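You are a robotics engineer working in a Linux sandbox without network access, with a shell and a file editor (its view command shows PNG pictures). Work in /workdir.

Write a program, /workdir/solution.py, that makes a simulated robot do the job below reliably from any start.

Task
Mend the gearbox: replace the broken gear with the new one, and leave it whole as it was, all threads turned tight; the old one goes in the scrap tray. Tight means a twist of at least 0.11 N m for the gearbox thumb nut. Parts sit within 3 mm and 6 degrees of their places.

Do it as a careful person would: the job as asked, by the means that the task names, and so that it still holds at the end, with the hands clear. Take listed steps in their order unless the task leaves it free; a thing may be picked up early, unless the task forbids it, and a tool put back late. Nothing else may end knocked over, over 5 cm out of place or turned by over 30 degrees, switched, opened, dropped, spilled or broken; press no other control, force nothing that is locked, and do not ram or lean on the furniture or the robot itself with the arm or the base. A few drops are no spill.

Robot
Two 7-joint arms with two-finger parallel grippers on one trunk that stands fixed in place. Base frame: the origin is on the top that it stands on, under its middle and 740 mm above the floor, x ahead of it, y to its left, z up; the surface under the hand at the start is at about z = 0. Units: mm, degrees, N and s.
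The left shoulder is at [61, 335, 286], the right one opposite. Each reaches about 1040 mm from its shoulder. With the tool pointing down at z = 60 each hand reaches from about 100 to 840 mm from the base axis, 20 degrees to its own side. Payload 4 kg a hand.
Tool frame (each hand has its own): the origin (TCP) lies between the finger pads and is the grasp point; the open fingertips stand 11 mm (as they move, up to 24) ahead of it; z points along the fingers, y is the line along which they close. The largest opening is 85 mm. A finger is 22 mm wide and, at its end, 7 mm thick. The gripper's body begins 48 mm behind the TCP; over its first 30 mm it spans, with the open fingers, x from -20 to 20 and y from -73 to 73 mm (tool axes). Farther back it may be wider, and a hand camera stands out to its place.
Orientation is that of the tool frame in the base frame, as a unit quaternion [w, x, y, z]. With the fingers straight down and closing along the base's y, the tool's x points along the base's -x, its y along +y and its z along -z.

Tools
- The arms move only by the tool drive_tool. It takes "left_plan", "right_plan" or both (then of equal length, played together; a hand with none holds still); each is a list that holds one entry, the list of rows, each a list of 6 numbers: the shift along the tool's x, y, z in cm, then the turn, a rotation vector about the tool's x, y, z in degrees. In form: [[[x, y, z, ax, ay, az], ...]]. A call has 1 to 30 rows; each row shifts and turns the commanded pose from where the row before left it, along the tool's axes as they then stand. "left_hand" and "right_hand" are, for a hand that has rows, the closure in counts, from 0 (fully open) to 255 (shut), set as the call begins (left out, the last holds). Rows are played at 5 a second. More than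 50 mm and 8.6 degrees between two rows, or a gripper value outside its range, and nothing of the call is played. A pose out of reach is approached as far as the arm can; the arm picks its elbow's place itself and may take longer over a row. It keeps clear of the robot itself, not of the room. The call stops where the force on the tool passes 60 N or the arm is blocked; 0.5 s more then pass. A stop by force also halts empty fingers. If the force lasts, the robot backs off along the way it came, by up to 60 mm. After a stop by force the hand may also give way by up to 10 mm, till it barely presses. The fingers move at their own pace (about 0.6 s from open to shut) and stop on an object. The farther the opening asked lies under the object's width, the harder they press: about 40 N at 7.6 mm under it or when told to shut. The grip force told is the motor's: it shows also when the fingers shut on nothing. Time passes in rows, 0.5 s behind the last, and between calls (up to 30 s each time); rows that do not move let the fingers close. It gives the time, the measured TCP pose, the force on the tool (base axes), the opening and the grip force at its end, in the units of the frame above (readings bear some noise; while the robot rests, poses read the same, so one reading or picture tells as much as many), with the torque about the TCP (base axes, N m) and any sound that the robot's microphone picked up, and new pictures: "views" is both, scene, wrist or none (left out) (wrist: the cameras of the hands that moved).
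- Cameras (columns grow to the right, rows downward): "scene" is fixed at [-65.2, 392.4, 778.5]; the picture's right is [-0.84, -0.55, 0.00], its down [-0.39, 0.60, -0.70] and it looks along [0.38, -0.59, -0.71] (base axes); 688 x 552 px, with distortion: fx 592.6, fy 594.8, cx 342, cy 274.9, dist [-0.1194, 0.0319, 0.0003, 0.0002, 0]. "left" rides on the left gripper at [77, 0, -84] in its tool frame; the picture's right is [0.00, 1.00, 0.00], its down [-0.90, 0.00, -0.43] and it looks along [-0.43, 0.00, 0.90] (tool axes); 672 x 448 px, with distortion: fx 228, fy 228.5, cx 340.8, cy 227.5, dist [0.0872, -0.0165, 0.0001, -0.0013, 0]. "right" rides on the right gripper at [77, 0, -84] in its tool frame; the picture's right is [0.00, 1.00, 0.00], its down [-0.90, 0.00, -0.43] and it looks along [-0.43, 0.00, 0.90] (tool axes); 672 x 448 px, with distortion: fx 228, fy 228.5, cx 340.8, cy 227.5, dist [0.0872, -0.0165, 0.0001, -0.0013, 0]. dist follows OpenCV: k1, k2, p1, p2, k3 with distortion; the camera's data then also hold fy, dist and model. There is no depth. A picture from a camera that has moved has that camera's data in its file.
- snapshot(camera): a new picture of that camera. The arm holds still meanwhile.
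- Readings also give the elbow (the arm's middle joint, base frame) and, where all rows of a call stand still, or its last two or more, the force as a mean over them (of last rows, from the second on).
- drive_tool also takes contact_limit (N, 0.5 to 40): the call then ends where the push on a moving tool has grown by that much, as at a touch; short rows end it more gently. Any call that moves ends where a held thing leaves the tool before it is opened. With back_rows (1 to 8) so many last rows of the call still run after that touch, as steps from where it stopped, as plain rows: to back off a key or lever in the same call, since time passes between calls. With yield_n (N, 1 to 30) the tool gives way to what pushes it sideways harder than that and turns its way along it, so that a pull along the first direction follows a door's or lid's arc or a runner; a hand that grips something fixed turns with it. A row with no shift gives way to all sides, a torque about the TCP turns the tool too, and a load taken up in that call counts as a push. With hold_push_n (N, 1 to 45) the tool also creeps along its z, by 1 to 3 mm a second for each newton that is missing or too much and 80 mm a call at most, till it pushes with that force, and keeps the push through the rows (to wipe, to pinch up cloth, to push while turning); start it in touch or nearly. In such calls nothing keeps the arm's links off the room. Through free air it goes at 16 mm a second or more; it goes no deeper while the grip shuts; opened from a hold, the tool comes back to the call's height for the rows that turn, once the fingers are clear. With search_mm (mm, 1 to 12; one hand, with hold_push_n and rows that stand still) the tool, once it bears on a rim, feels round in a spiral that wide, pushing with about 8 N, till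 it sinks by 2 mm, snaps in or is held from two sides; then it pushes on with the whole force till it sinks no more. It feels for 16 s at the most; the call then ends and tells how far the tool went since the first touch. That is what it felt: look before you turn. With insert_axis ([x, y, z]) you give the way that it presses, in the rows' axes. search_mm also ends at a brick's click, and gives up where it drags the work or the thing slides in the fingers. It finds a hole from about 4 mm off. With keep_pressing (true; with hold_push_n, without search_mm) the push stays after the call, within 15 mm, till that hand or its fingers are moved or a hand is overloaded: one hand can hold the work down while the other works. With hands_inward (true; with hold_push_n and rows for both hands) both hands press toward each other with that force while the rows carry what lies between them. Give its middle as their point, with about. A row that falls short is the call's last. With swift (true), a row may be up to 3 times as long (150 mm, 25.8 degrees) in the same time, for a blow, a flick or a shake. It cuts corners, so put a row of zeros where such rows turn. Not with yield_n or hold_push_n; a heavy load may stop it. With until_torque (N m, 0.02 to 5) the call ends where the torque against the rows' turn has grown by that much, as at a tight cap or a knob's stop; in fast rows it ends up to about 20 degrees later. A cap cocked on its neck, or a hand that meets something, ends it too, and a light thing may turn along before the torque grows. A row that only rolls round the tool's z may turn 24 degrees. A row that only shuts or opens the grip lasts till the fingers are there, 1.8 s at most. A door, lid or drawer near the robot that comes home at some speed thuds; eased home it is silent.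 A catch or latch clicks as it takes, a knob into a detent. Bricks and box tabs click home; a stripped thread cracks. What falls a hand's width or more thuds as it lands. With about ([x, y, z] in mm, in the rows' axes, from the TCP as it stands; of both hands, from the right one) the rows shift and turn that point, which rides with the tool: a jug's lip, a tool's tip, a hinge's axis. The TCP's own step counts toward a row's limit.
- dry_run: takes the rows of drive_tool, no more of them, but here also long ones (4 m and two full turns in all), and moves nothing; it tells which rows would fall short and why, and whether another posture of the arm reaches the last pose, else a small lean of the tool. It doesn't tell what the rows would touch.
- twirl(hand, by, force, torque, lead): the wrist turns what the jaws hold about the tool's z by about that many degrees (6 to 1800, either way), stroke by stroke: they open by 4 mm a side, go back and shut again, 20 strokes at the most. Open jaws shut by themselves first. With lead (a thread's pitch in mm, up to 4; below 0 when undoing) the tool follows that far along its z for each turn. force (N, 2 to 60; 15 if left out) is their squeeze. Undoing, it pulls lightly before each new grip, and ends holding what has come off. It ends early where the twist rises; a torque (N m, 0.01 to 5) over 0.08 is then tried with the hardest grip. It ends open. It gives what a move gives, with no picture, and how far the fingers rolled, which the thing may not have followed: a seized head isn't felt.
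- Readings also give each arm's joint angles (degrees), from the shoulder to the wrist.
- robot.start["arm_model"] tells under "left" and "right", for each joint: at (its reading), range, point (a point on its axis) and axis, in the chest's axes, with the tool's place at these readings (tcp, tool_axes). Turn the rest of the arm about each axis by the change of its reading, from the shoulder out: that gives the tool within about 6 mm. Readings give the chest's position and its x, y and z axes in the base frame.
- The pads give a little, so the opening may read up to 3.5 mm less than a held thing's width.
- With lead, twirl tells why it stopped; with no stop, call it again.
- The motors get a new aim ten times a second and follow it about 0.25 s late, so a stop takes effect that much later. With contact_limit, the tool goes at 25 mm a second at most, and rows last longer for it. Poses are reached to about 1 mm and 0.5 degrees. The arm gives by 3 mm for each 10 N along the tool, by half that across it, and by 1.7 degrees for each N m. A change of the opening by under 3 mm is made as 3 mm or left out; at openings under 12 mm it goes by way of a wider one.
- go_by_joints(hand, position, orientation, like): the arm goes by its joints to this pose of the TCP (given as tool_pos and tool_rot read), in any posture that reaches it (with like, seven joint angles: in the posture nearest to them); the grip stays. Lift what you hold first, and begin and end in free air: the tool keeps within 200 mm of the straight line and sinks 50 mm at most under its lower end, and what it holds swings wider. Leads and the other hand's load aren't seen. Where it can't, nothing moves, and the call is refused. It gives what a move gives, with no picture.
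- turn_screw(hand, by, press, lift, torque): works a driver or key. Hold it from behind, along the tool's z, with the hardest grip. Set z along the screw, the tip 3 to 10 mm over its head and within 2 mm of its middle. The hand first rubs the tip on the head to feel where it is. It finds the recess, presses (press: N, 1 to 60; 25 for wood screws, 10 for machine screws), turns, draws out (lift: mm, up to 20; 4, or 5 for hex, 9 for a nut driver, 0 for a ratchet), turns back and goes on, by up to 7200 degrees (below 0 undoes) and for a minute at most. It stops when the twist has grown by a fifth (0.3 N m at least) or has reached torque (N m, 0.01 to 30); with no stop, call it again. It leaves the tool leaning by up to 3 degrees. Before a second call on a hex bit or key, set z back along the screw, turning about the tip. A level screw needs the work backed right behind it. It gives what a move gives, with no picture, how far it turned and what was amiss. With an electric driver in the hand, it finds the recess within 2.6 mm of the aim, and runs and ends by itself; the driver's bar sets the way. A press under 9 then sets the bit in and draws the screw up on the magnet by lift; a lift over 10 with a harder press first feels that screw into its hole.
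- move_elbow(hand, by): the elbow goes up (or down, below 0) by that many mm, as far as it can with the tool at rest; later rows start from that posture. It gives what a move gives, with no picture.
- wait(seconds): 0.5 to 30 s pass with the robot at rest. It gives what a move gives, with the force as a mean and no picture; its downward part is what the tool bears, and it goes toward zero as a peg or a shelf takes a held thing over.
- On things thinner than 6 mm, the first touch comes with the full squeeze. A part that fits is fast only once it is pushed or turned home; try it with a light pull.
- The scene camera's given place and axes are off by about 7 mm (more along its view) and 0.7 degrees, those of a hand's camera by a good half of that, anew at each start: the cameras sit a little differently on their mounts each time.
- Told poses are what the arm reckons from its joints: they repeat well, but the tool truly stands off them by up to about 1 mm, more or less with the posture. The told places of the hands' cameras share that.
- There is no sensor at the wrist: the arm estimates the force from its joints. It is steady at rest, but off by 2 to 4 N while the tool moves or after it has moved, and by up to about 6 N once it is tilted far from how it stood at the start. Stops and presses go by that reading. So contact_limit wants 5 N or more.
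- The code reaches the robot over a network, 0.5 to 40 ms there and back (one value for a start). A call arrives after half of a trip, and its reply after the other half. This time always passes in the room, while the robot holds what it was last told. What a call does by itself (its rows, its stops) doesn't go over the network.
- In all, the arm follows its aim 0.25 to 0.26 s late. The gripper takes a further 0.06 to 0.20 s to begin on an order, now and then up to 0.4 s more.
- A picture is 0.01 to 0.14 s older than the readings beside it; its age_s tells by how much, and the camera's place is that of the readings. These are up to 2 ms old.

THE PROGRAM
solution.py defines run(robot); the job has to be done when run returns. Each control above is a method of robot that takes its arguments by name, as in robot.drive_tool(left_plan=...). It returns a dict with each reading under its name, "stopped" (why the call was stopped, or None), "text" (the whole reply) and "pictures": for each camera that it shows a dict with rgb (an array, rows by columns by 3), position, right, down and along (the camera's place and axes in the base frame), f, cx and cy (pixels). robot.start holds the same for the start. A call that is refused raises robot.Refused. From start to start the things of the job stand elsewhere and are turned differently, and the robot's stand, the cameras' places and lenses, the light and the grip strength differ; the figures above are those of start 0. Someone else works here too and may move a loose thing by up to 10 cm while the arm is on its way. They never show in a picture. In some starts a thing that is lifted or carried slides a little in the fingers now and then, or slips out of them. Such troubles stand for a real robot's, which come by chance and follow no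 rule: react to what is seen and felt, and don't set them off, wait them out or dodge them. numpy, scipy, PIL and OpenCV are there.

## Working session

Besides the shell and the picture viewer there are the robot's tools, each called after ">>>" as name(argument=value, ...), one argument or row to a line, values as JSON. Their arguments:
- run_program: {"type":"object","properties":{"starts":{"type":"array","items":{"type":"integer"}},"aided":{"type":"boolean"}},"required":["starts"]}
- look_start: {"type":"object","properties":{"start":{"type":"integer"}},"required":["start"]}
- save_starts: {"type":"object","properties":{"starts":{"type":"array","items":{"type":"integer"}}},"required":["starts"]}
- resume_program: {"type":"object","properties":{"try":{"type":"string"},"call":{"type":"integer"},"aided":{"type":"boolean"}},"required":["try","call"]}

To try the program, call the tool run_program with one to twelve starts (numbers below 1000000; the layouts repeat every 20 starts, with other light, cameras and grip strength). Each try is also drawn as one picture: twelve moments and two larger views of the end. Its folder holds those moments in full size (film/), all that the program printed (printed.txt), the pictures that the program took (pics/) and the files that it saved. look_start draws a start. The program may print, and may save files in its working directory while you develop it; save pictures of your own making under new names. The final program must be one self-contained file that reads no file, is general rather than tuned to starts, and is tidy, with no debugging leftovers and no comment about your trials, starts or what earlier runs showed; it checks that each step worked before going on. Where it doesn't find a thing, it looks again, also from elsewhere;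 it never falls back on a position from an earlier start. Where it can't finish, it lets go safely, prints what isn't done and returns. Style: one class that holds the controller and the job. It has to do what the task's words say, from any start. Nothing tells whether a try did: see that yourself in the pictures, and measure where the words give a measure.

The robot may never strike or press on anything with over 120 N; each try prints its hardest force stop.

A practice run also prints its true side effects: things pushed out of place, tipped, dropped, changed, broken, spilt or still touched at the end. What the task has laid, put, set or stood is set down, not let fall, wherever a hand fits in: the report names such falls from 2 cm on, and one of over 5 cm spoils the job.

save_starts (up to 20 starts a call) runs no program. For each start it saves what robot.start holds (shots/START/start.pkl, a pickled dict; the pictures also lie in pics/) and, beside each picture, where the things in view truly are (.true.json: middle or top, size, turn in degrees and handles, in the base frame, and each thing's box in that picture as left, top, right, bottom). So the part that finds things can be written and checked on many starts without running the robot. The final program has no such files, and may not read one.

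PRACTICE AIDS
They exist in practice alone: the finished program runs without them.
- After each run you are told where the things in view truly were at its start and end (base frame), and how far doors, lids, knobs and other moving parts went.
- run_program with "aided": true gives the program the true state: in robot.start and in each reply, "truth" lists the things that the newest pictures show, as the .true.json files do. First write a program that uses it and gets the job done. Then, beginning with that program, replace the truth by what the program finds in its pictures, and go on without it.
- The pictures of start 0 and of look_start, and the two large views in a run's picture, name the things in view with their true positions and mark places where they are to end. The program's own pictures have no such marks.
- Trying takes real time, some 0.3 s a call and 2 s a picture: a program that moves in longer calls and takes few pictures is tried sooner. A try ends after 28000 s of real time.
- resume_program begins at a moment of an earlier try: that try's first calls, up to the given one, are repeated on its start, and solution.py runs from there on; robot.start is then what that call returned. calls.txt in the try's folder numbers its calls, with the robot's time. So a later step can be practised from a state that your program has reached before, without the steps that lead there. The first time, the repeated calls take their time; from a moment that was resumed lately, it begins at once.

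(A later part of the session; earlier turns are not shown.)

```bash
cd /workdir; cat dev/a2.py
```

```text
import numpy as np, cv2, pickle, time
from scipy.spatial.transform import Rotation as Rot
from scipy import ndimage
np.set_printoptions(precision=1,suppress=True,linewidth=200)
DOWN=np.diag([-1.,1,-1])
def quat(q): return Rot.from_quat([q[1],q[2],q[3],q[0]]).as_matrix()
def toq(R):
    q=Rot.from_matrix(R).as_quat(); return [float(q[3]),*map(float,q[:3])]
def Rz(a): return Rot.from_euler('z',a,degrees=True).as_matrix()
def Y(a): return Rz(a)@DOWN
def cnt(w): return int(np.clip(round(255*(1-w/85.)),0,255))
def yaw_of(R): return np.degrees(np.arctan2(-R[0,1],R[1,1]))
Z=[0.]*6
BASE={'left':np.array([60.,330]),'right':np.array([60.,-330])}
P={'wheel':dict(n='red handwheel',w=47.9,o=64,hold=30,foot=63,at=38.1,r=24,h=21),
   'nutA':dict(n='gearbox thumb nut',w=22.3,o=40,hold=26,foot=60,at=88.9,r=12,h=12),
   'nutB':dict(n='gearbox thumb nut',w=22.3,o=40,hold=26,foot=60,at=-88.9,r=12,h=12),
   'plate':dict(n='green top plate',w=44,o=60,hold=24,foot=50.5,at=0,r=22,h=10),
   'yellow':dict(n='yellow gear',w=15.8,o=34,hold=51,foot=22,at=-38.1,r=28,h=36),
   'broken':dict(n='broken gear',w=14,o=34,hold=51,foot=22,at=0,r=28,h=36),
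   'new':dict(n='new gear',w=14,o=34,hold=51,foot=22,at=0,r=28,h=36)}
class Lost(Exception): pass
class A:
    def __init__(s,robot):
        s.r=robot; s.last=robot.start; s.n=0; s.cmd={}; s.h='right'; s.T={}; s.pos={}; s.t0=time.time()
        for h in BASE: s.cmd[h]=s.pose(h)
        s.learn(robot.start)
    def learn(s,res):
        s.truth=[t for t in res.get('truth') or [] if 'centre' in t]
        for t in s.truth: s.T[t['name']]=t
    def pose(s,h=None):
        h=h or s.h; return np.array(s.last[h+'_tool_pos'],float),quat(s.last[h+'_tool_rot'])
    def bearing(s,p): d=np.array(p[:2])-BASE[s.h]; return np.degrees(np.arctan2(d[1],d[0]))
    def unwrap(s,p,yaw): b=s.bearing(p); return b+(yaw-b)%360
    def note(s,res,tag):
        s.last=res; h=s.h; p,R=s.pose(); c,C=s.cmd[h]
        print('%6.1f %-8s'%(res['time'],tag),h[0],p,'yaw %.1f'%yaw_of(R),'e',p-c,Rot.from_matrix(R@C.T).as_rotvec(degrees=True),'F',res[h+'_ft_force'],'Tz',res[h+'_wrist_torque'][2],'w',res[h+'_grip_width'],res[h+'_gripper_force'],'j',np.round(res[h+'_joint angles']).astype(int)[[2,6]],(res['stopped'] or '')[:200])
        for l in res['text'].split('\n'):
            if not any(l.startswith(k) for k in ['left_','right_','chest','time','left joints','right joints','truth','stopped']): print('    TEXT',l[:300])
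        return res
    def raw(s,rows,grip=None,tag='raw',**k):
        h=s.h; p,R=s.cmd[h]; rows=[[*np.round(r[:3],2),*np.round(r[3:],1)] for r in rows]
        for r in rows:
            p=p+R@np.array(r[:3])*10; R=R@Rot.from_rotvec(r[3:],degrees=True).as_matrix()
        p0=s.cmd[h][0]; s.cmd[h]=(p,R)
        a={h+'_plan':[[list(map(float,r)) for r in rows]]}
        if grip is not None: a[h+'_hand']=int(grip)
        res=s.note(s.r.drive_tool(**a,**k),tag)
        if 'search_mm' in k or 'measured one' in (res['stopped'] or ''): s.cmd[h]=s.pose()
        elif res['stopped'] or 'hold_push_n' in k:
            if np.linalg.norm((p-p0)[:2])<.3: s.cmd[h]=(np.array([p[0],p[1],s.pose()[0][2]]),R)
            else: s.cmd[h]=s.pose()
        return res
    def go(s,p,yaw=None,grip=None,step=45,tag='go',**k):
        p0,R0=s.cmd[s.h]; p=np.array(p,float); y0=yaw_of(R0); yaw=y0 if yaw is None else yaw
        dy=s.unwrap(p,yaw)-s.unwrap(p0,y0)
        rest=Rot.from_matrix(Y(y0)@R0.T).as_rotvec()
        n=max(1,int(np.ceil(max(np.linalg.norm(p-p0)/step,abs(dy)/8))))
        rows=[]; q,Q=p0,R0
        for i in range(1,n+1):
            Ri=Rz(dy*i/n)@Rot.from_rotvec(rest*i/n).as_matrix()@R0
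            sh=np.round(Q.T@(p0+(p-p0)*i/n-q)/10,2); tu=np.round(Rot.from_matrix(Q.T@Ri).as_rotvec(degrees=True),1)
            rows.append([*sh,*tu]); q=q+Q@sh*10; Q=Q@Rot.from_rotvec(tu,degrees=True).as_matrix()
        while rows:
            res=s.raw(rows[:30],grip,tag,**k); rows=rows[30:]
            if res['stopped']: break
        return res
    def syncz(s): s.cmd[s.h][0][2]=s.pose()[0][2]
    def up(s,z,**k): return s.go([*s.cmd[s.h][0][:2],z],**k)
    def jgo(s,p,yaw):
        h=s.h; sg=1 if h=='right' else -1; b=s.bearing(p)
        like=[sg*b,20,0,95,0,65,sg*((yaw-b)%360-180)]
        s.cmd[h]=(np.array(p,float),Y(yaw))
        return s.note(s.r.go_by_joints(hand=h,position=[float(v) for v in p],orientation=toq(Y(yaw)),like=[float(v) for v in like]),'jgo')
    def grip(s,c): return s.raw([Z],c,'grip')
    def dither(s,n=6):
        rows=[];prev=np.zeros(6)
        for k in range(n):
            cur=np.array([.03,.03,.03,.1,.1,.1])*(n-1-k)*(-1)**k
            rows.append(cur-prev); prev=cur
        c=s.cmd[s.h][0].copy(); r=s.raw(rows,tag='dither')
        e=s.pose()[0]-s.cmd[s.h][0]
        if np.abs(e).max()>1:
            print('   resync'); s.cmd[s.h]=(s.cmd[s.h][0]+e*(abs(e)>.7),s.cmd[s.h][1]); s.go(c)
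        return r
    def snap(s,name,part=None):
        res=s.r.snapshot(camera=s.h); pic=dict(res['pictures'][s.h]); s.n+=1
        pic['rgb']=cv2.imencode('.png',pic['rgb'])[1]
        s.learn(res)
        pickle.dump({'pic':pic,'truth':s.truth,'pose':s.pose(),'hand':s.h,'w':s.last[s.h+'_grip_width']},open('v_%03d_%s_%s.pkl'%(s.n,name,part or ''),'wb'))
        if part:
            t=s.see(part,s.pose()[0] if name in('grasped','held','over','touch','in','down') else s.pos[part])
            if t: print('    TRUTH',s.n,name,part,t['centre'],t['yaw'],'tilt',t['tilt'],'in tool',s.pose()[1].T@(np.array(t['centre'])-s.pose()[0]))
            else: print('    TRUTH',s.n,name,part,'unseen')
            return t
    def see(s,part,near):
        c=[t for t in s.truth if t['name']==P[part]['n']]
        return min(c,key=lambda t:np.linalg.norm(np.array(t['centre'][:2])-near[:2])) if c else None
    def seat(s,part): return s.G+[-0.6,P[part]['at']]
    def use(s,h):
        if h!=s.h:
            s.rest(); s.h=h
            s.go([330,(1 if h=='left' else -1)*170,330],90 if h=='left' else -90)
    def rest(s):
        sg=1 if s.h=='left' else -1
        s.up(330); s.go([450,sg*440,380],90*sg)
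    def reach(s,h,p): return 255<np.linalg.norm(np.array(p[:2])-BASE[h])<700
    def yaw0(s,p):
        y=90 if s.h=='left' else -90
        for d in (0,30,-30,60,-60,90,-90):
            c=np.array(p[:2])+(Y(y+d)@[77,0,0])[:2]
            if 20<(y+d-s.bearing(p))%360<340 and np.hypot(*c)>135: return y+d
    def spots(s):
        X,Yy=np.meshgrid(np.arange(60,480,4.),np.arange(-400,400,4.),indexing='ij')
        occ=(abs(X-s.G[0])<48)&(abs(Yy-s.G[1])<135)|(np.hypot(X,Yy)<70)|(X>s.G[0]+70)|(Yy>285)|(Yy<-370)|(X<70)
        for n,r in(('new gear',30),('scrap tray',75)): occ|=np.hypot(X-s.T[n]['centre'][0],Yy-s.T[n]['centre'][1])<r
        s.park={}
        for part in['plate','wheel','yellow','nutA','nutB']:
            D=ndimage.distance_transform_edt(~occ)*4; C=D-P[part]['r']
            if part=='plate': C=ndimage.minimum_filter1d(C,47,axis=1,mode='constant',cval=-99)
            seat=s.seat(part)
            sc=np.minimum(C,45)-.06*np.hypot(X-seat[0],Yy-seat[1])-1000*(np.hypot(X-60,Yy+330)<260)-1000*(np.hypot(X,Yy)<135)
            i=np.unravel_index(sc.argmax(),sc.shape); p=np.array([X[i],Yy[i]]); s.park[part]=p; print('park',part,p,C[i])
            occ|=np.hypot(X-p[0],np.maximum(abs(Yy-p[1])-(92 if part=='plate' else 0),0))<P[part]['r']+(5 if part=='plate' else 0)
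    def lost(s,res,part):
        if abs(res[s.h+'_grip_width']-P[part]['w'])>3 or 'left' in (res['stopped'] or '').replace('left hand',''):
            print('!!! LOST',part); s.pos[part]=s.pose()[0][:2]; s.snap('lost',part); s.grip(0); s.up(200); s.snap('lost2',part)
            t=s.see(part,s.pose()[0]); s.pos[part]=np.array(t['centre'][:2]); raise Lost()
    def setdown(s,part,p,floor=0,yaw=None):
        d=P[part]; yaw=s.yaw0(p) if yaw is None else yaw
        s.lost(s.go([*p,d['hold']+85],yaw),part); s.snap('over',part)
        s.lost(s.up(d['hold']+floor+10),part); s.up(d['hold']+floor-8,step=3,contact_limit=6); s.snap('down',part)
        s.pos[part]=p; s.grip(cnt(d['o'])); s.up(d['hold']+40); s.syncz(); s.snap('parked',part); s.up(125)
    def takeoff(s,part):
        d=P[part]; p=s.seat(part); s.pos[part]=p; yaw=90 if s.h=='left' else -90; z=d['foot']+d['hold']
        s.up(max(125,s.cmd[s.h][0][2])); s.go([*p,125],yaw,grip=cnt(d['o'])); s.snap('seated',part)
        s.up(z,step=15)
        if 'nut' in part:
            b=s.bearing(p); s.raw([[0,0,0,0,0,(s.unwrap(p,yaw)-b-60)/10]]*10,cnt(32)); s.dither()
            for i in range(14):
                f0=s.last[s.h+'_ft_force'][2]
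                r=s.raw([Z]*3+[[0,0,-.01*(j%3>0),0,0,-23] for j in range(12)]+[[0,0,-.4,0,0,0]],255,'undo')
                if s.cmd[s.h][0][2]-s.pose()[0][2]<1.6 and r[s.h+'_ft_force'][2]-f0>-5: break
                s.raw([[0,0,.4,0,0,0]]+[Z]*2+[[0,0,0,0,0,23]]*12,cnt(32),'back')
            s.snap('grasped',part); s.lost(s.up(s.pose()[0][2]+8,step=3,grip=255),part)
        else:
            s.dither(); s.grip(255); s.snap('grasped',part)
            s.lost(s.up(z+16,step=2),part); s.snap('held',part)
        s.lost(s.up(d['hold']+85,step=6),part); s.snap('held',part)
    def pick(s,part):
        d=P[part]
        for k in range(4):
            p=s.pos[part]
            if not s.reach(s.h,p): s.use('left' if s.h=='right' else 'right')
            yaw=s.yaw0(p)
            s.up(max(125,s.cmd[s.h][0][2])); s.go([*p,125],yaw,grip=0); t=s.snap('hover',part)
            if t is None: s.up(250); t=s.snap('hover',part)
            q=np.array(t['centre'][:2])-[.6,0]
            if t['tilt']>5 or t['foot_top_z'][0]>5: raise RuntimeError('odd pose')
            if np.linalg.norm(q-p)>15: print('!!! MOVED',part,q-p); s.pos[part]=q; continue
            if part=='plate':
                yaw=t['yaw']+(180 if s.h=='left' else 0)
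            s.go([*q,d['hold']+30],yaw,grip=cnt(d['o'])); t=s.snap('near',part); q2=np.array(t['centre'][:2])-[.6,0]
            if np.linalg.norm(q2-q)>2: print('!!! MOVED2',part,q2-q); s.pos[part]=q2; continue
            s.up(d['hold'],step=15); s.dither(); s.snap('around',part); r=s.grip(255); s.snap('grasped',part)
            if abs(r[s.h+'_grip_width']-d['w'])>2: print('!!! MISS'); s.grip(0); continue
            s.lost(s.up(d['hold']+85,step=20),part); s.snap('held',part); return
        raise RuntimeError('no pick')
    def puton(s,part):
        d=P[part]; p=s.seat(part); yaw=90 if s.h=='left' else -90; z=d['foot']+d['hold']
        if 'nut' in part: yaw=s.bearing(p)-24
        s.lost(s.go([*p,d['hold']+85],yaw),part); s.dither(); t=s.snap('over',part)
        off=np.array(t['centre'])-s.pose()[0]-[.6,0,0]; dz=-off[2]-(d['hold']-d['h']/2)
        if t['tilt']>3 or np.linalg.norm(off[:2])>1.8 or abs(dz)>2: print('!!! SLID',part,off,dz,t['tilt'])
        if t['tilt']>3:
            s.setdown(part,s.pos[part],floor=10); raise Lost()
        if np.linalg.norm(off[:2])>1.3: s.go([*(p-off[:2]),d['hold']+85]); s.dither()
        if abs(dz)>1.5: z+=dz
        s.up(z-4,step=3,contact_limit=7); s.snap('touch',part)
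        slack=7 if 'nut' in part else 3.5
        if s.pose()[0][2]>z+slack:
            print('!!! STUCK',part); s.raw([Z]*3,hold_push_n=8,search_mm=5); s.snap('touch',part)
            if s.pose()[0][2]>z+slack: s.up(z-4,step=3,contact_limit=7); s.snap('touch',part)
        if 'nut' in part:
            def nut(r): return [t['yaw'] for t in r['truth'] if 'nut' in t['name'] and abs(t['centre'][1]-p[1])<5 and t['centre'][2]>50][:1]
            def sweep(g):
                s.raw([Z]*3,g,'grip'); L=[]; 
                for j in range(12):
                    r=s.r.drive_tool(**{s.h+'_plan':[[[0,0,0,0,0,3]]]}); L.append(r[s.h+'_wrist_torque'][2])
                    s.cmd[s.h]=(s.cmd[s.h][0],s.cmd[s.h][1]@Rz(3))
                s.last=r; print('   SWEEP',g,np.round(L,2).tolist(),'mean %.3f'%np.mean(L[3:]),nut(r)); return np.mean(L[3:])
            for i in range(12):
                dz=max(0,min(.8,s.cmd[s.h][0][2]-86.3)); k=int(round(dz*10))
                r=s.raw([Z]*3+[[0,0,.1 if i==0 else 0,0,0,0]]+[[0,0,.01*(j<k),0,0,23] for j in range(12)],cnt(17),'screw'); print('   NUT',nut(r))
                if i==0: s.raw([[0,0,-.4,0,0,0],Z],tag='pull'); s.raw([[0,0,.4,0,0,0]],tag='unpull'); s.snap('in',part)
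                s.raw([Z]*3+[[0,0,0,0,0,-23]]*12,cnt(32),'back')
                if i==0: s.go([*p,s.cmd[s.h][0][2]]); s.dither()
                if i>=7:
                    a=sweep(cnt(32)); b=sweep(255); s.snap('in',part)
                    s.raw([Z]*3+[[0,0,0,0,0,-18]]*4,cnt(32),'back')
                    if b-a>.15: break
            s.grip(cnt(40)); s.up(125)
        else:
            s.grip(cnt(d['o'])); s.up(125)
        s.pos[part]=p
        if part=='wheel':
            s.snap('seated',part); s.go([*p,112],grip=255); s.grip(255); s.up(98,step=2,contact_limit=6)
            s.raw([Z]*10,hold_push_n=25,tag='press'); s.raw([Z]*10,hold_push_n=45,tag='press'); s.up(140); s.syncz(); s.up(125)
        s.go([*p,125],yaw if 'nut' not in part else (90 if s.h=='left' else -90),grip=0); s.snap('seated',part)
    def job(s):
        for h,sg in(('left',1),('right',-1)):
            s.h=h; s.up(max(320,s.cmd[h][0][2])); s.jgo([280,sg*170,320],0); s.snap('survey')
        s.G=np.array(s.T['green top plate']['centre'][:2])
        s.h='right'; s.rest()
        for h,sg in(('left',1),('right',-1)):
            s.h=h; s.go([*s.G,320],0)
            s.go([*(s.G+[20,0]),140],0); s.snap('cal')
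            s.go([*(s.G+[0,-sg*-30]),140],sg*90); s.snap('cal')
            s.go([*(s.G+[0,-sg*40]),115],sg*90); s.snap('cal')
            s.go([*(s.G+[0,-sg*30]),140],sg*270); s.snap('cal')
            s.go([*(s.G+[0,0]),140],sg*90)
            if h=='left': s.rest()
        s.spots(); s.pos['new']=np.array(s.T['new gear']['centre'][:2])
        tray=np.array(s.T['scrap tray']['centre'][:2])
        for part in['wheel','nutA','nutB','plate','yellow','broken']:
            if part=='broken' and not s.reach('right',tray): s.use('left')
            on=True
            for k in range(3):
                try:
                    s.takeoff(part) if on else s.pick(part)
                    if part=='broken':
                        s.lost(s.go([*tray,140],s.yaw0(tray)),part); s.snap('tray'); s.setdown('broken',np.array(s.T['scrap tray']['centre'][:2]),4)
                    else: s.setdown(part,s.park[part],yaw=-90 if part=='plate' else None)
                    break
                except Lost:
                    t=s.see(part,s.pos[part]); on=np.linalg.norm(s.pos[part]-s.seat(part))<3
                    if not on and(t['tilt']>5 or t['foot_top_z'][0]>5): raise RuntimeError('odd pose')
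                    if not on and part!='broken': break
        for part in['new','yellow','plate','nutA','nutB','wheel']:
            if part=='yellow': s.use('right')
            for k in range(3):
                try: s.pick(part); s.puton(part); break
                except Lost: pass
        s.up(250); s.snap('end'); print('real time',time.time()-s.t0)
def run(robot):
    try: A(robot).job()
    except Exception:
        import traceback; print(traceback.format_exc())
```

```bash
cd /workdir; grep -nE '!!!|resync' runs/015_*/printed.txt | cut -c1-200 | head -60; echo; grep -h "SWEEP 255" runs/015_*/printed.txt | sed 's/.*mean//' | tr '\n' ' ' | cut -c1-1500; echo; grep -h heard runs/015_*/printed.txt | sort | uniq -c | sort -rn | head -20
```

```text
runs/015_start1/printed.txt:53:   resync
runs/015_start1/printed.txt:188:   resync
runs/015_start11/printed.txt:186:   resync
runs/015_start11/printed.txt:212:   resync
runs/015_start11/printed.txt:221:   resync
runs/015_start11/printed.txt:237:   resync
runs/015_start11/printed.txt:318:   resync
runs/015_start11/printed.txt:328:!!! SLID nutB [  1.2   1.2 -17.7] -2.299999999999997 1
runs/015_start11/printed.txt:379:   resync
runs/015_start12/printed.txt:189:   resync
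runs/015_start12/printed.txt:366:   resync
runs/015_start14/printed.txt:163:   resync
runs/015_start14/printed.txt:195:   resync
runs/015_start14/printed.txt:221:   resync
runs/015_start14/printed.txt:237:   resync
runs/015_start15/printed.txt:87:   resync
runs/015_start15/printed.txt:165:   resync
runs/015_start15/printed.txt:214:   resync
runs/015_start15/printed.txt:247:   resync
runs/015_start15/printed.txt:262:   resync
runs/015_start15/printed.txt:271:   resync
runs/015_start15/printed.txt:274:!!! SLID nutA [ -1.9  -0.4 -20.1] 0.09999999999999432 1
runs/015_start3/printed.txt:193:   resync
runs/015_start3/printed.txt:212:   resync
runs/015_start3/printed.txt:243:!!! SLID plate [ -1.3   1.7 -19.1] 0.09999999999999432 0
runs/015_start3/printed.txt:267:!!! SLID nutA [ -2.5  -0.2 -19.6] -0.4000000000000057 0
runs/015_start3/printed.txt:385:   resync
runs/015_start4/printed.txt:163:   resync
runs/015_start4/printed.txt:188:   resync
runs/015_start4/printed.txt:221:   resync
runs/015_start4/printed.txt:245:!!! SLID plate [ -1.3   1.8 -19.8] 0.7999999999999972 0
runs/015_start4/printed.txt:319:   resync
runs/015_start4/printed.txt:329:!!! SLID nutB [ -2.1  -0.5 -20.4] 0.4000000000000057 1
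runs/015_start4/printed.txt:332:   resync
runs/015_start5/printed.txt:186:   resync
runs/015_start5/printed.txt:212:   resync
runs/015_start5/printed.txt:222:!!! SLID yellow [ -1.4   1.3 -32.5] -0.5 1
runs/015_start5/printed.txt:238:   resync
runs/015_start5/printed.txt:247:   resync
runs/015_start5/printed.txt:250:!!! SLID plate [ -1.3   1.5 -19.5] 0.5 0
runs/015_start5/printed.txt:322:   resync
runs/015_start6/printed.txt:181:!!! MOVED2 new [-78.  -2.]
runs/015_start7/printed.txt:255:!!! LOST nutA
runs/015_start7/printed.txt:275:!!! SLID nutA [ -1.7   0.3 -17.5] -2.5 1
runs/015_start7/printed.txt:334:!!! SLID nutB [ -1.9   0.1 -20.4] 0.4000000000000057 1
runs/015_start7/printed.txt:393:!!! SLID wheel [ -2.   -0.3 -18.6] -0.9000000000000057 1
runs/015_start9/printed.txt:73:!!! LOST nutA

 0.268 [-69.0]  0.311 [-64.0]  0.274 [-51.0]  0.216 [-61.0]  0.217 [-71.0]  0.170 [-65.0]  0.292 [-52.0]  0.273 [-65.0]  0.360 [-63.0]  0.296 [-66.0]  0.409 [-62.0]  0.354 [-62.0]  0.354 [-93.0]  0.113 [-64.0]  0.136 [-67.0]  0.254 [-61.0]  0.290 [-65.0]  0.077 [-69.0]  0.199 [-72.0]  0.118 [-65.0]  0.283 [0.0]  0.172 [-67.0]  0.161 [-52.0]  0.178 [-65.0] 

     12     TEXT heard: pop
     11     TEXT heard: snap
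      1     TEXT heard: thud
```

View /workdir/start0/pics/000_scene.png

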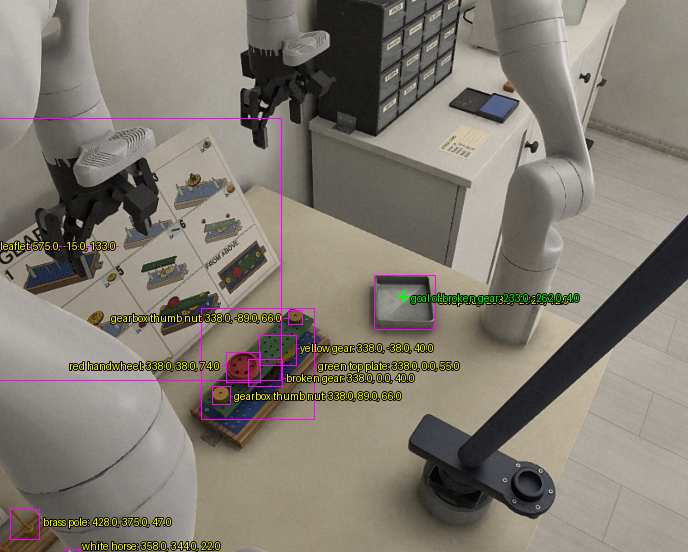

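```bash
cd /workdir; cat dev/show.py dev/mont.py; ls runs/015_start1 | tr '\n' ' ' | cut -c1-3500
```

```text
import sys,pickle,cv2,numpy as np
# show.py run out cols scale rot names...
run,out,cols,scale,rot=sys.argv[1],sys.argv[2],int(sys.argv[3]),float(sys.argv[4]),int(sys.argv[5])
ims=[]
for n in sys.argv[6:]:
    crop=None
    if ':' in n: n,c=n.split(':'); crop=list(map(int,c.split(',')))
    if n.endswith('.png'): im=cv2.imread(f'{run}/{n}')
    else: im=pickle.load(open(f'{run}/v_{n}.pkl','rb'))['pic']['rgb'][:,:,::-1]
    if crop: im=im[crop[1]:crop[3],crop[0]:crop[2]]
    if rot: im=im[::-1,::-1]
    im=cv2.resize(np.ascontiguousarray(im),None,fx=scale,fy=scale,interpolation=cv2.INTER_CUBIC)
    im=(255*(im/255.)**0.8).astype(np.uint8)
    cv2.putText(im,n,(5,18),0,0.6,(0,255,0),1); ims.append(im)
while len(ims)%cols: ims.append(ims[0]*0)
cv2.imwrite(out,np.vstack([np.hstack(ims[i:i+cols]) for i in range(0,len(ims),cols)]))
import pickle,cv2,numpy as np
for c in ['scene','left','right']:
  for part in range(2):
    ims=[]
    for s in range(part*10,part*10+10):
        d=pickle.load(open(f'shots/{s}/start.pkl','rb'))
        im=d['pictures'][c]['rgb'][:,:,::-1].copy()
        im=cv2.resize(im,(500,400 if c=='scene' else 333),interpolation=cv2.INTER_AREA)
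        cv2.putText(im,str(s),(5,25),0,0.9,(0,255,0),2)
        ims.append(im)
    while len(ims)<12: ims.append(ims[0]*0)
    cv2.imwrite(f'dev/m_{c}{part}.png',np.vstack([np.hstack(ims[i:i+4]) for i in (0,4,8)]))
calls.txt film film.png pics printed.txt solution.py v_001_survey_.pkl v_002_survey_.pkl v_003_cal_.pkl v_004_cal_.pkl v_005_cal_.pkl v_006_cal_.pkl v_007_cal_.pkl v_008_cal_.pkl v_009_cal_.pkl v_010_cal_.pkl v_011_seated_wheel.pkl v_012_grasped_wheel.pkl v_013_held_wheel.pkl v_014_held_wheel.pkl v_015_over_wheel.pkl v_016_down_wheel.pkl v_017_parked_wheel.pkl v_018_seated_nutA.pkl v_019_grasped_nutA.pkl v_020_held_nutA.pkl v_021_over_nutA.pkl v_022_down_nutA.pkl v_023_parked_nutA.pkl v_024_seated_nutB.pkl v_025_grasped_nutB.pkl v_026_held_nutB.pkl v_027_over_nutB.pkl v_028_down_nutB.pkl v_029_parked_nutB.pkl v_030_seated_plate.pkl v_031_grasped_plate.pkl v_032_held_plate.pkl v_033_held_plate.pkl v_034_over_plate.pkl v_035_down_plate.pkl v_036_parked_plate.pkl v_037_seated_yellow.pkl v_038_grasped_yellow.pkl v_039_held_yellow.pkl v_040_held_yellow.pkl v_041_over_yellow.pkl v_042_down_yellow.pkl v_043_parked_yellow.pkl v_044_seated_broken.pkl v_045_grasped_broken.pkl v_046_held_broken.pkl v_047_held_broken.pkl v_048_tray_.pkl v_049_over_broken.pkl v_050_down_broken.pkl v_051_parked_broken.pkl v_052_hover_new.pkl v_053_near_new.pkl v_054_around_new.pkl v_055_grasped_new.pkl v_056_held_new.pkl v_057_over_new.pkl v_058_touch_new.pkl v_059_seated_new.pkl v_060_hover_yellow.pkl v_061_near_yellow.pkl v_062_around_yellow.pkl v_063_grasped_yellow.pkl v_064_held_yellow.pkl v_065_over_yellow.pkl v_066_touch_yellow.pkl v_067_seated_yellow.pkl v_068_hover_plate.pkl v_069_near_plate.pkl v_070_around_plate.pkl v_071_grasped_plate.pkl v_072_held_plate.pkl v_073_over_plate.pkl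 v_074_touch_plate.pkl v_075_seated_plate.pkl v_076_hover_nutA.pkl v_077_near_nutA.pkl v_078_around_nutA.pkl v_079_grasped_nutA.pkl v_080_held_nutA.pkl v_081_over_nutA.pkl v_082_touch_nutA.pkl v_083_in_nutA.pkl v_084_in_nutA.pkl v_085_seated_nutA.pkl v_086_hover_nutB.pkl v_087_near_nutB.pkl v_088_around_nutB.pkl v_089_grasped_nutB.pkl v_090_held_nutB.pkl v_091_over_nutB.pkl v_092_touch_nutB.pkl v_093_in_nutB.pkl v_094_in_nutB.pkl v_095_seated_nutB.pkl v_096_hover_wheel.pkl v_097_near_wheel.pkl v_098_around_wheel.pkl v_099_grasped_wheel.pkl v_100_held_wheel.pkl v_101_over_wheel.pkl v_102_touch_wheel.pkl v_103_seated_wheel.pkl v_104_seated_wheel.pkl v_105_end_.pkl 
```

```bash
cd /workdir; cat > dev/lib.py <<'EOF'
import pickle,cv2,glob,numpy as np,os,re
np.set_printoptions(precision=2,suppress=True,linewidth=200)
RUNS=sorted(glob.glob('/workdir/runs/014_*')+glob.glob('/workdir/runs/015_*'),key=lambda s:int(s.split('start')[-1]))
def load(f):
    d=pickle.load(open(f,'rb'))
    if d['pic']['rgb'].ndim<3: d['pic']['rgb']=cv2.imdecode(d['pic']['rgb'],1)
    d['file']=f
    return d
def files(run,pat): return sorted(glob.glob(f'{run}/v_*_{pat}.pkl'))
def mont(ims,cols,out,labels=None):
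    h=max(i.shape[0] for i in ims); w=max(i.shape[1] for i in ims); L=[]
    for k,i in enumerate(ims):
        if i.ndim==2: i=np.dstack([i]*3)
        i=np.ascontiguousarray(np.pad(np.clip(i,0,255).astype(np.uint8),((0,h-i.shape[0]),(0,w-i.shape[1]),(0,0))))
        if labels: cv2.putText(i,str(labels[k]),(3,13),0,.45,(0,255,255),1)
        L.append(i)
    while len(L)%cols: L.append(L[0]*0)
    cv2.imwrite(out,np.vstack([np.hstack(L[i:i+cols]) for i in range(0,len(L),cols)])[:,:,::-1])
EOF
cd dev; python -c "
from lib import *
r=RUNS[0]
fs=files(r,'survey_')+files(r,'cal_')[4:]
mont([load(f)['pic']['rgb'] for f in fs],2,'a.png',[os.path.basename(f) for f in fs])
d=load(fs[0]); print({k:v for k,v in d['pic'].items() if k!='rgb'}); print(d['truth'][:3])
"
```

```text
{'position': array([202.8, 168.6, 403.7]), 'right': array([-0.,  1.,  0.]), 'down': array([ 0.9 , -0.  ,  0.43]), 'along': array([ 0.43,  0.  , -0.9 ]), 'f': 228.0, 'cx': 340.8, 'cy': 227.5, 'fy': 228.5, 'dist': array([ 0.09, -0.02,  0.  , -0.  ,  0.  ]), 'model': 'radial', 'age_s': 0.036}
[{'name': 'steel pinion', 'centre': [338.0, 38.0, 49.0], 'size': [18.0, 18.0, 55.0], 'yaw': -90.0, 'tilt': 0, 'foot_top_z': [22.0, 77.0]}, {'name': 'new gear', 'centre': [127.0, -64.0, 18.0], 'size': [56.0, 56.0, 36.0], 'yaw': -155.0, 'tilt': 0, 'foot_top_z': [0.0, 36.0]}, {'name': 'yellow gear', 'centre': [338.0, -38.0, 40.0], 'size': [56.0, 56.0, 36.0], 'yaw': -90.0, 'tilt': 0, 'foot_top_z': [22.0, 58.0]}]
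```

View /workdir/dev/a.png

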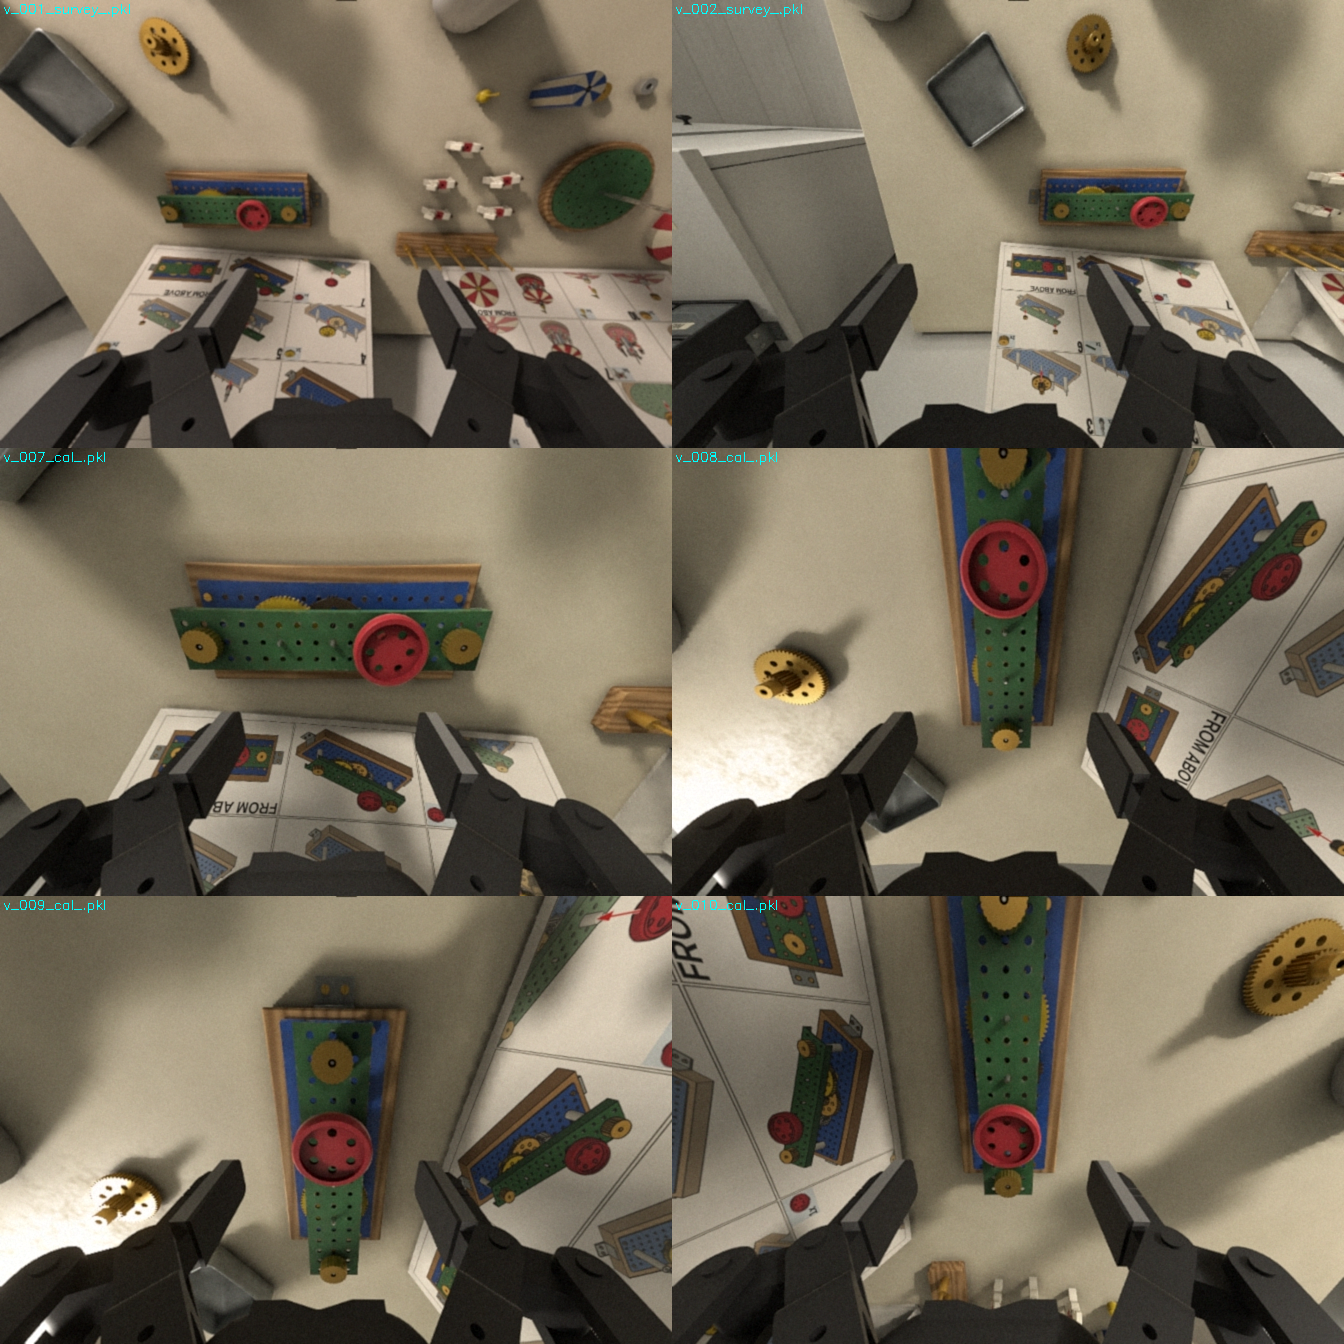

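```bash
cd /workdir/dev; python -c "
from lib import *
r=RUNS[0]
fs=[]
for p in ['new','yellow','nutA','wheel','plate']:
    fs+=[files(r,'hover_'+p)[-1],files(r,'near_'+p)[-1],files(r,'around_'+p)[-1],files(r,'over_'+p)[-1]]
mont([load(f)['pic']['rgb'][100:400,170:510] for f in fs],4,'a.png',[os.path.basename(f) for f in fs])
"
```

```text
Traceback (most recent call last):
  File "<string>", line 6, in <module>
    fs+=[files(r,'hover_'+p)[-1],files(r,'near_'+p)[-1],files(r,'around_'+p)[-1],files(r,'over_'+p)[-1]]
                                 ~~~~~~~~~~~~~~~~~~^^^^
IndexError: list index out of range
```

View /workdir/dev/a.png

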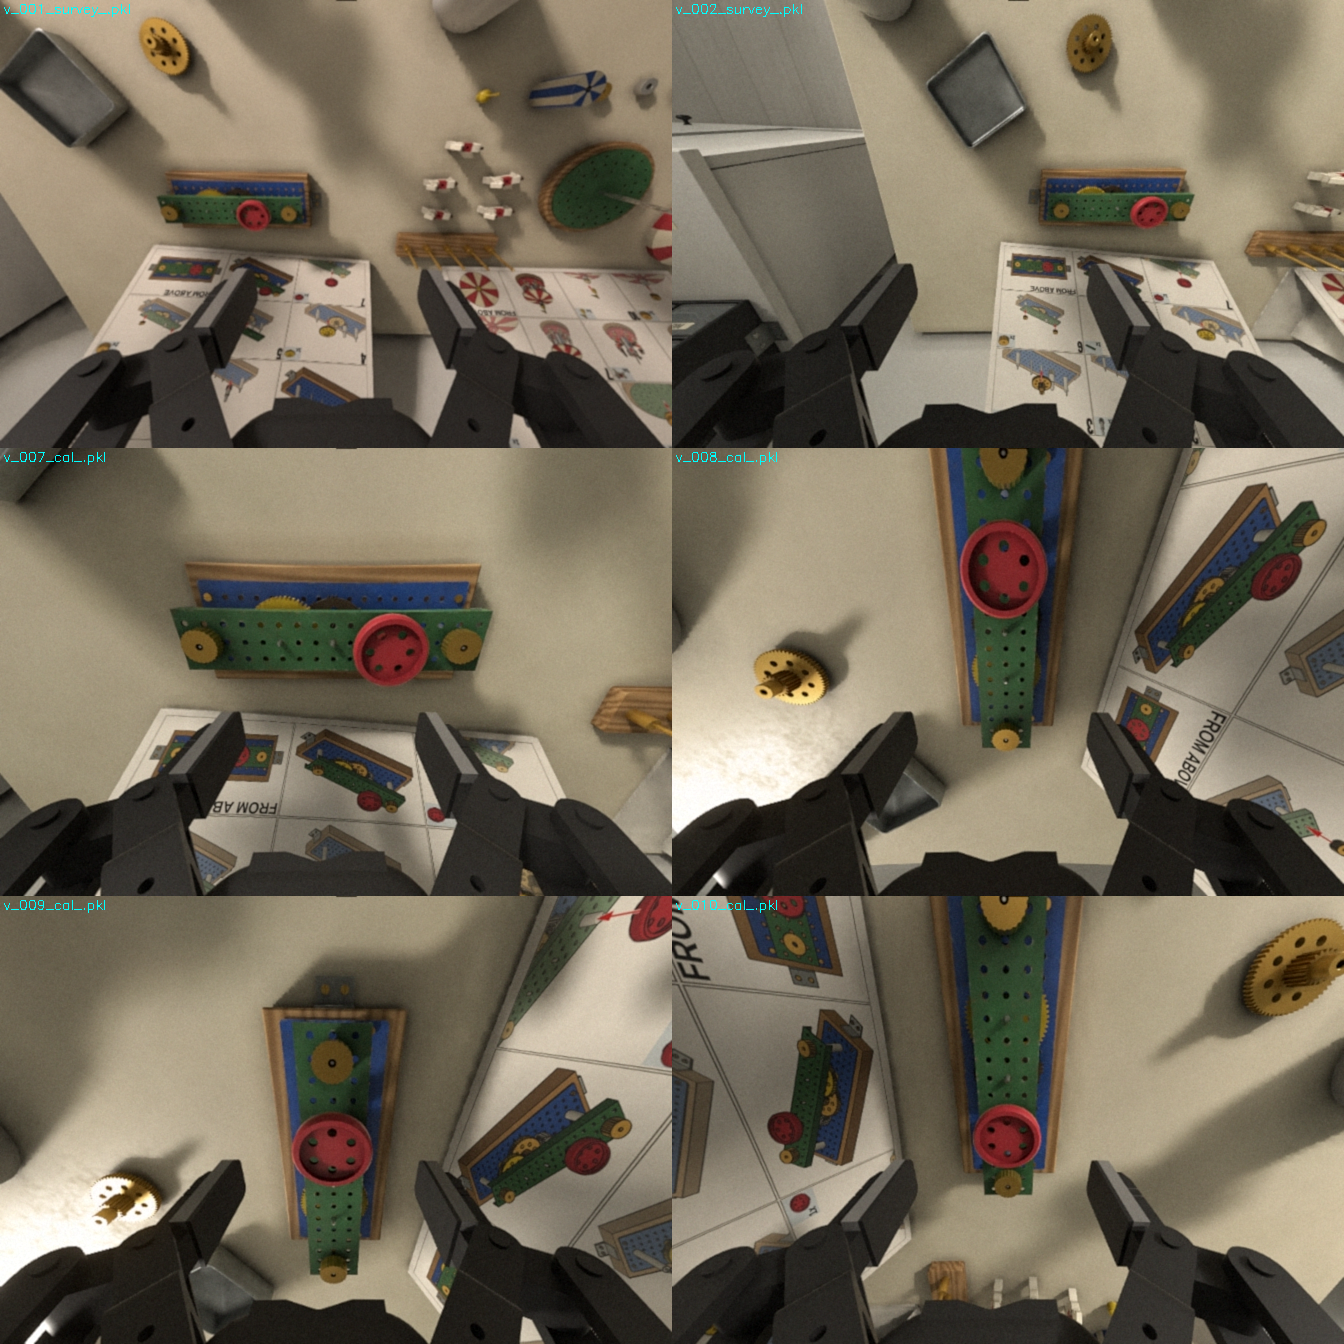

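```bash
cd /workdir/dev; python -c "
from lib import *
r='/workdir/runs/015_start3'
fs=[]
for p in ['new','yellow','nutA','wheel','plate']:
    fs+=[files(r,'hover_'+p)[-1],files(r,'near_'+p)[-1],files(r,'around_'+p)[-1],files(r,'over_'+p)[-1]]
mont([load(f)['pic']['rgb'][110:380,190:490] for f in fs],4,'a.png',[os.path.basename(f) for f in fs])
" && echo ok
```

```text
ok
```

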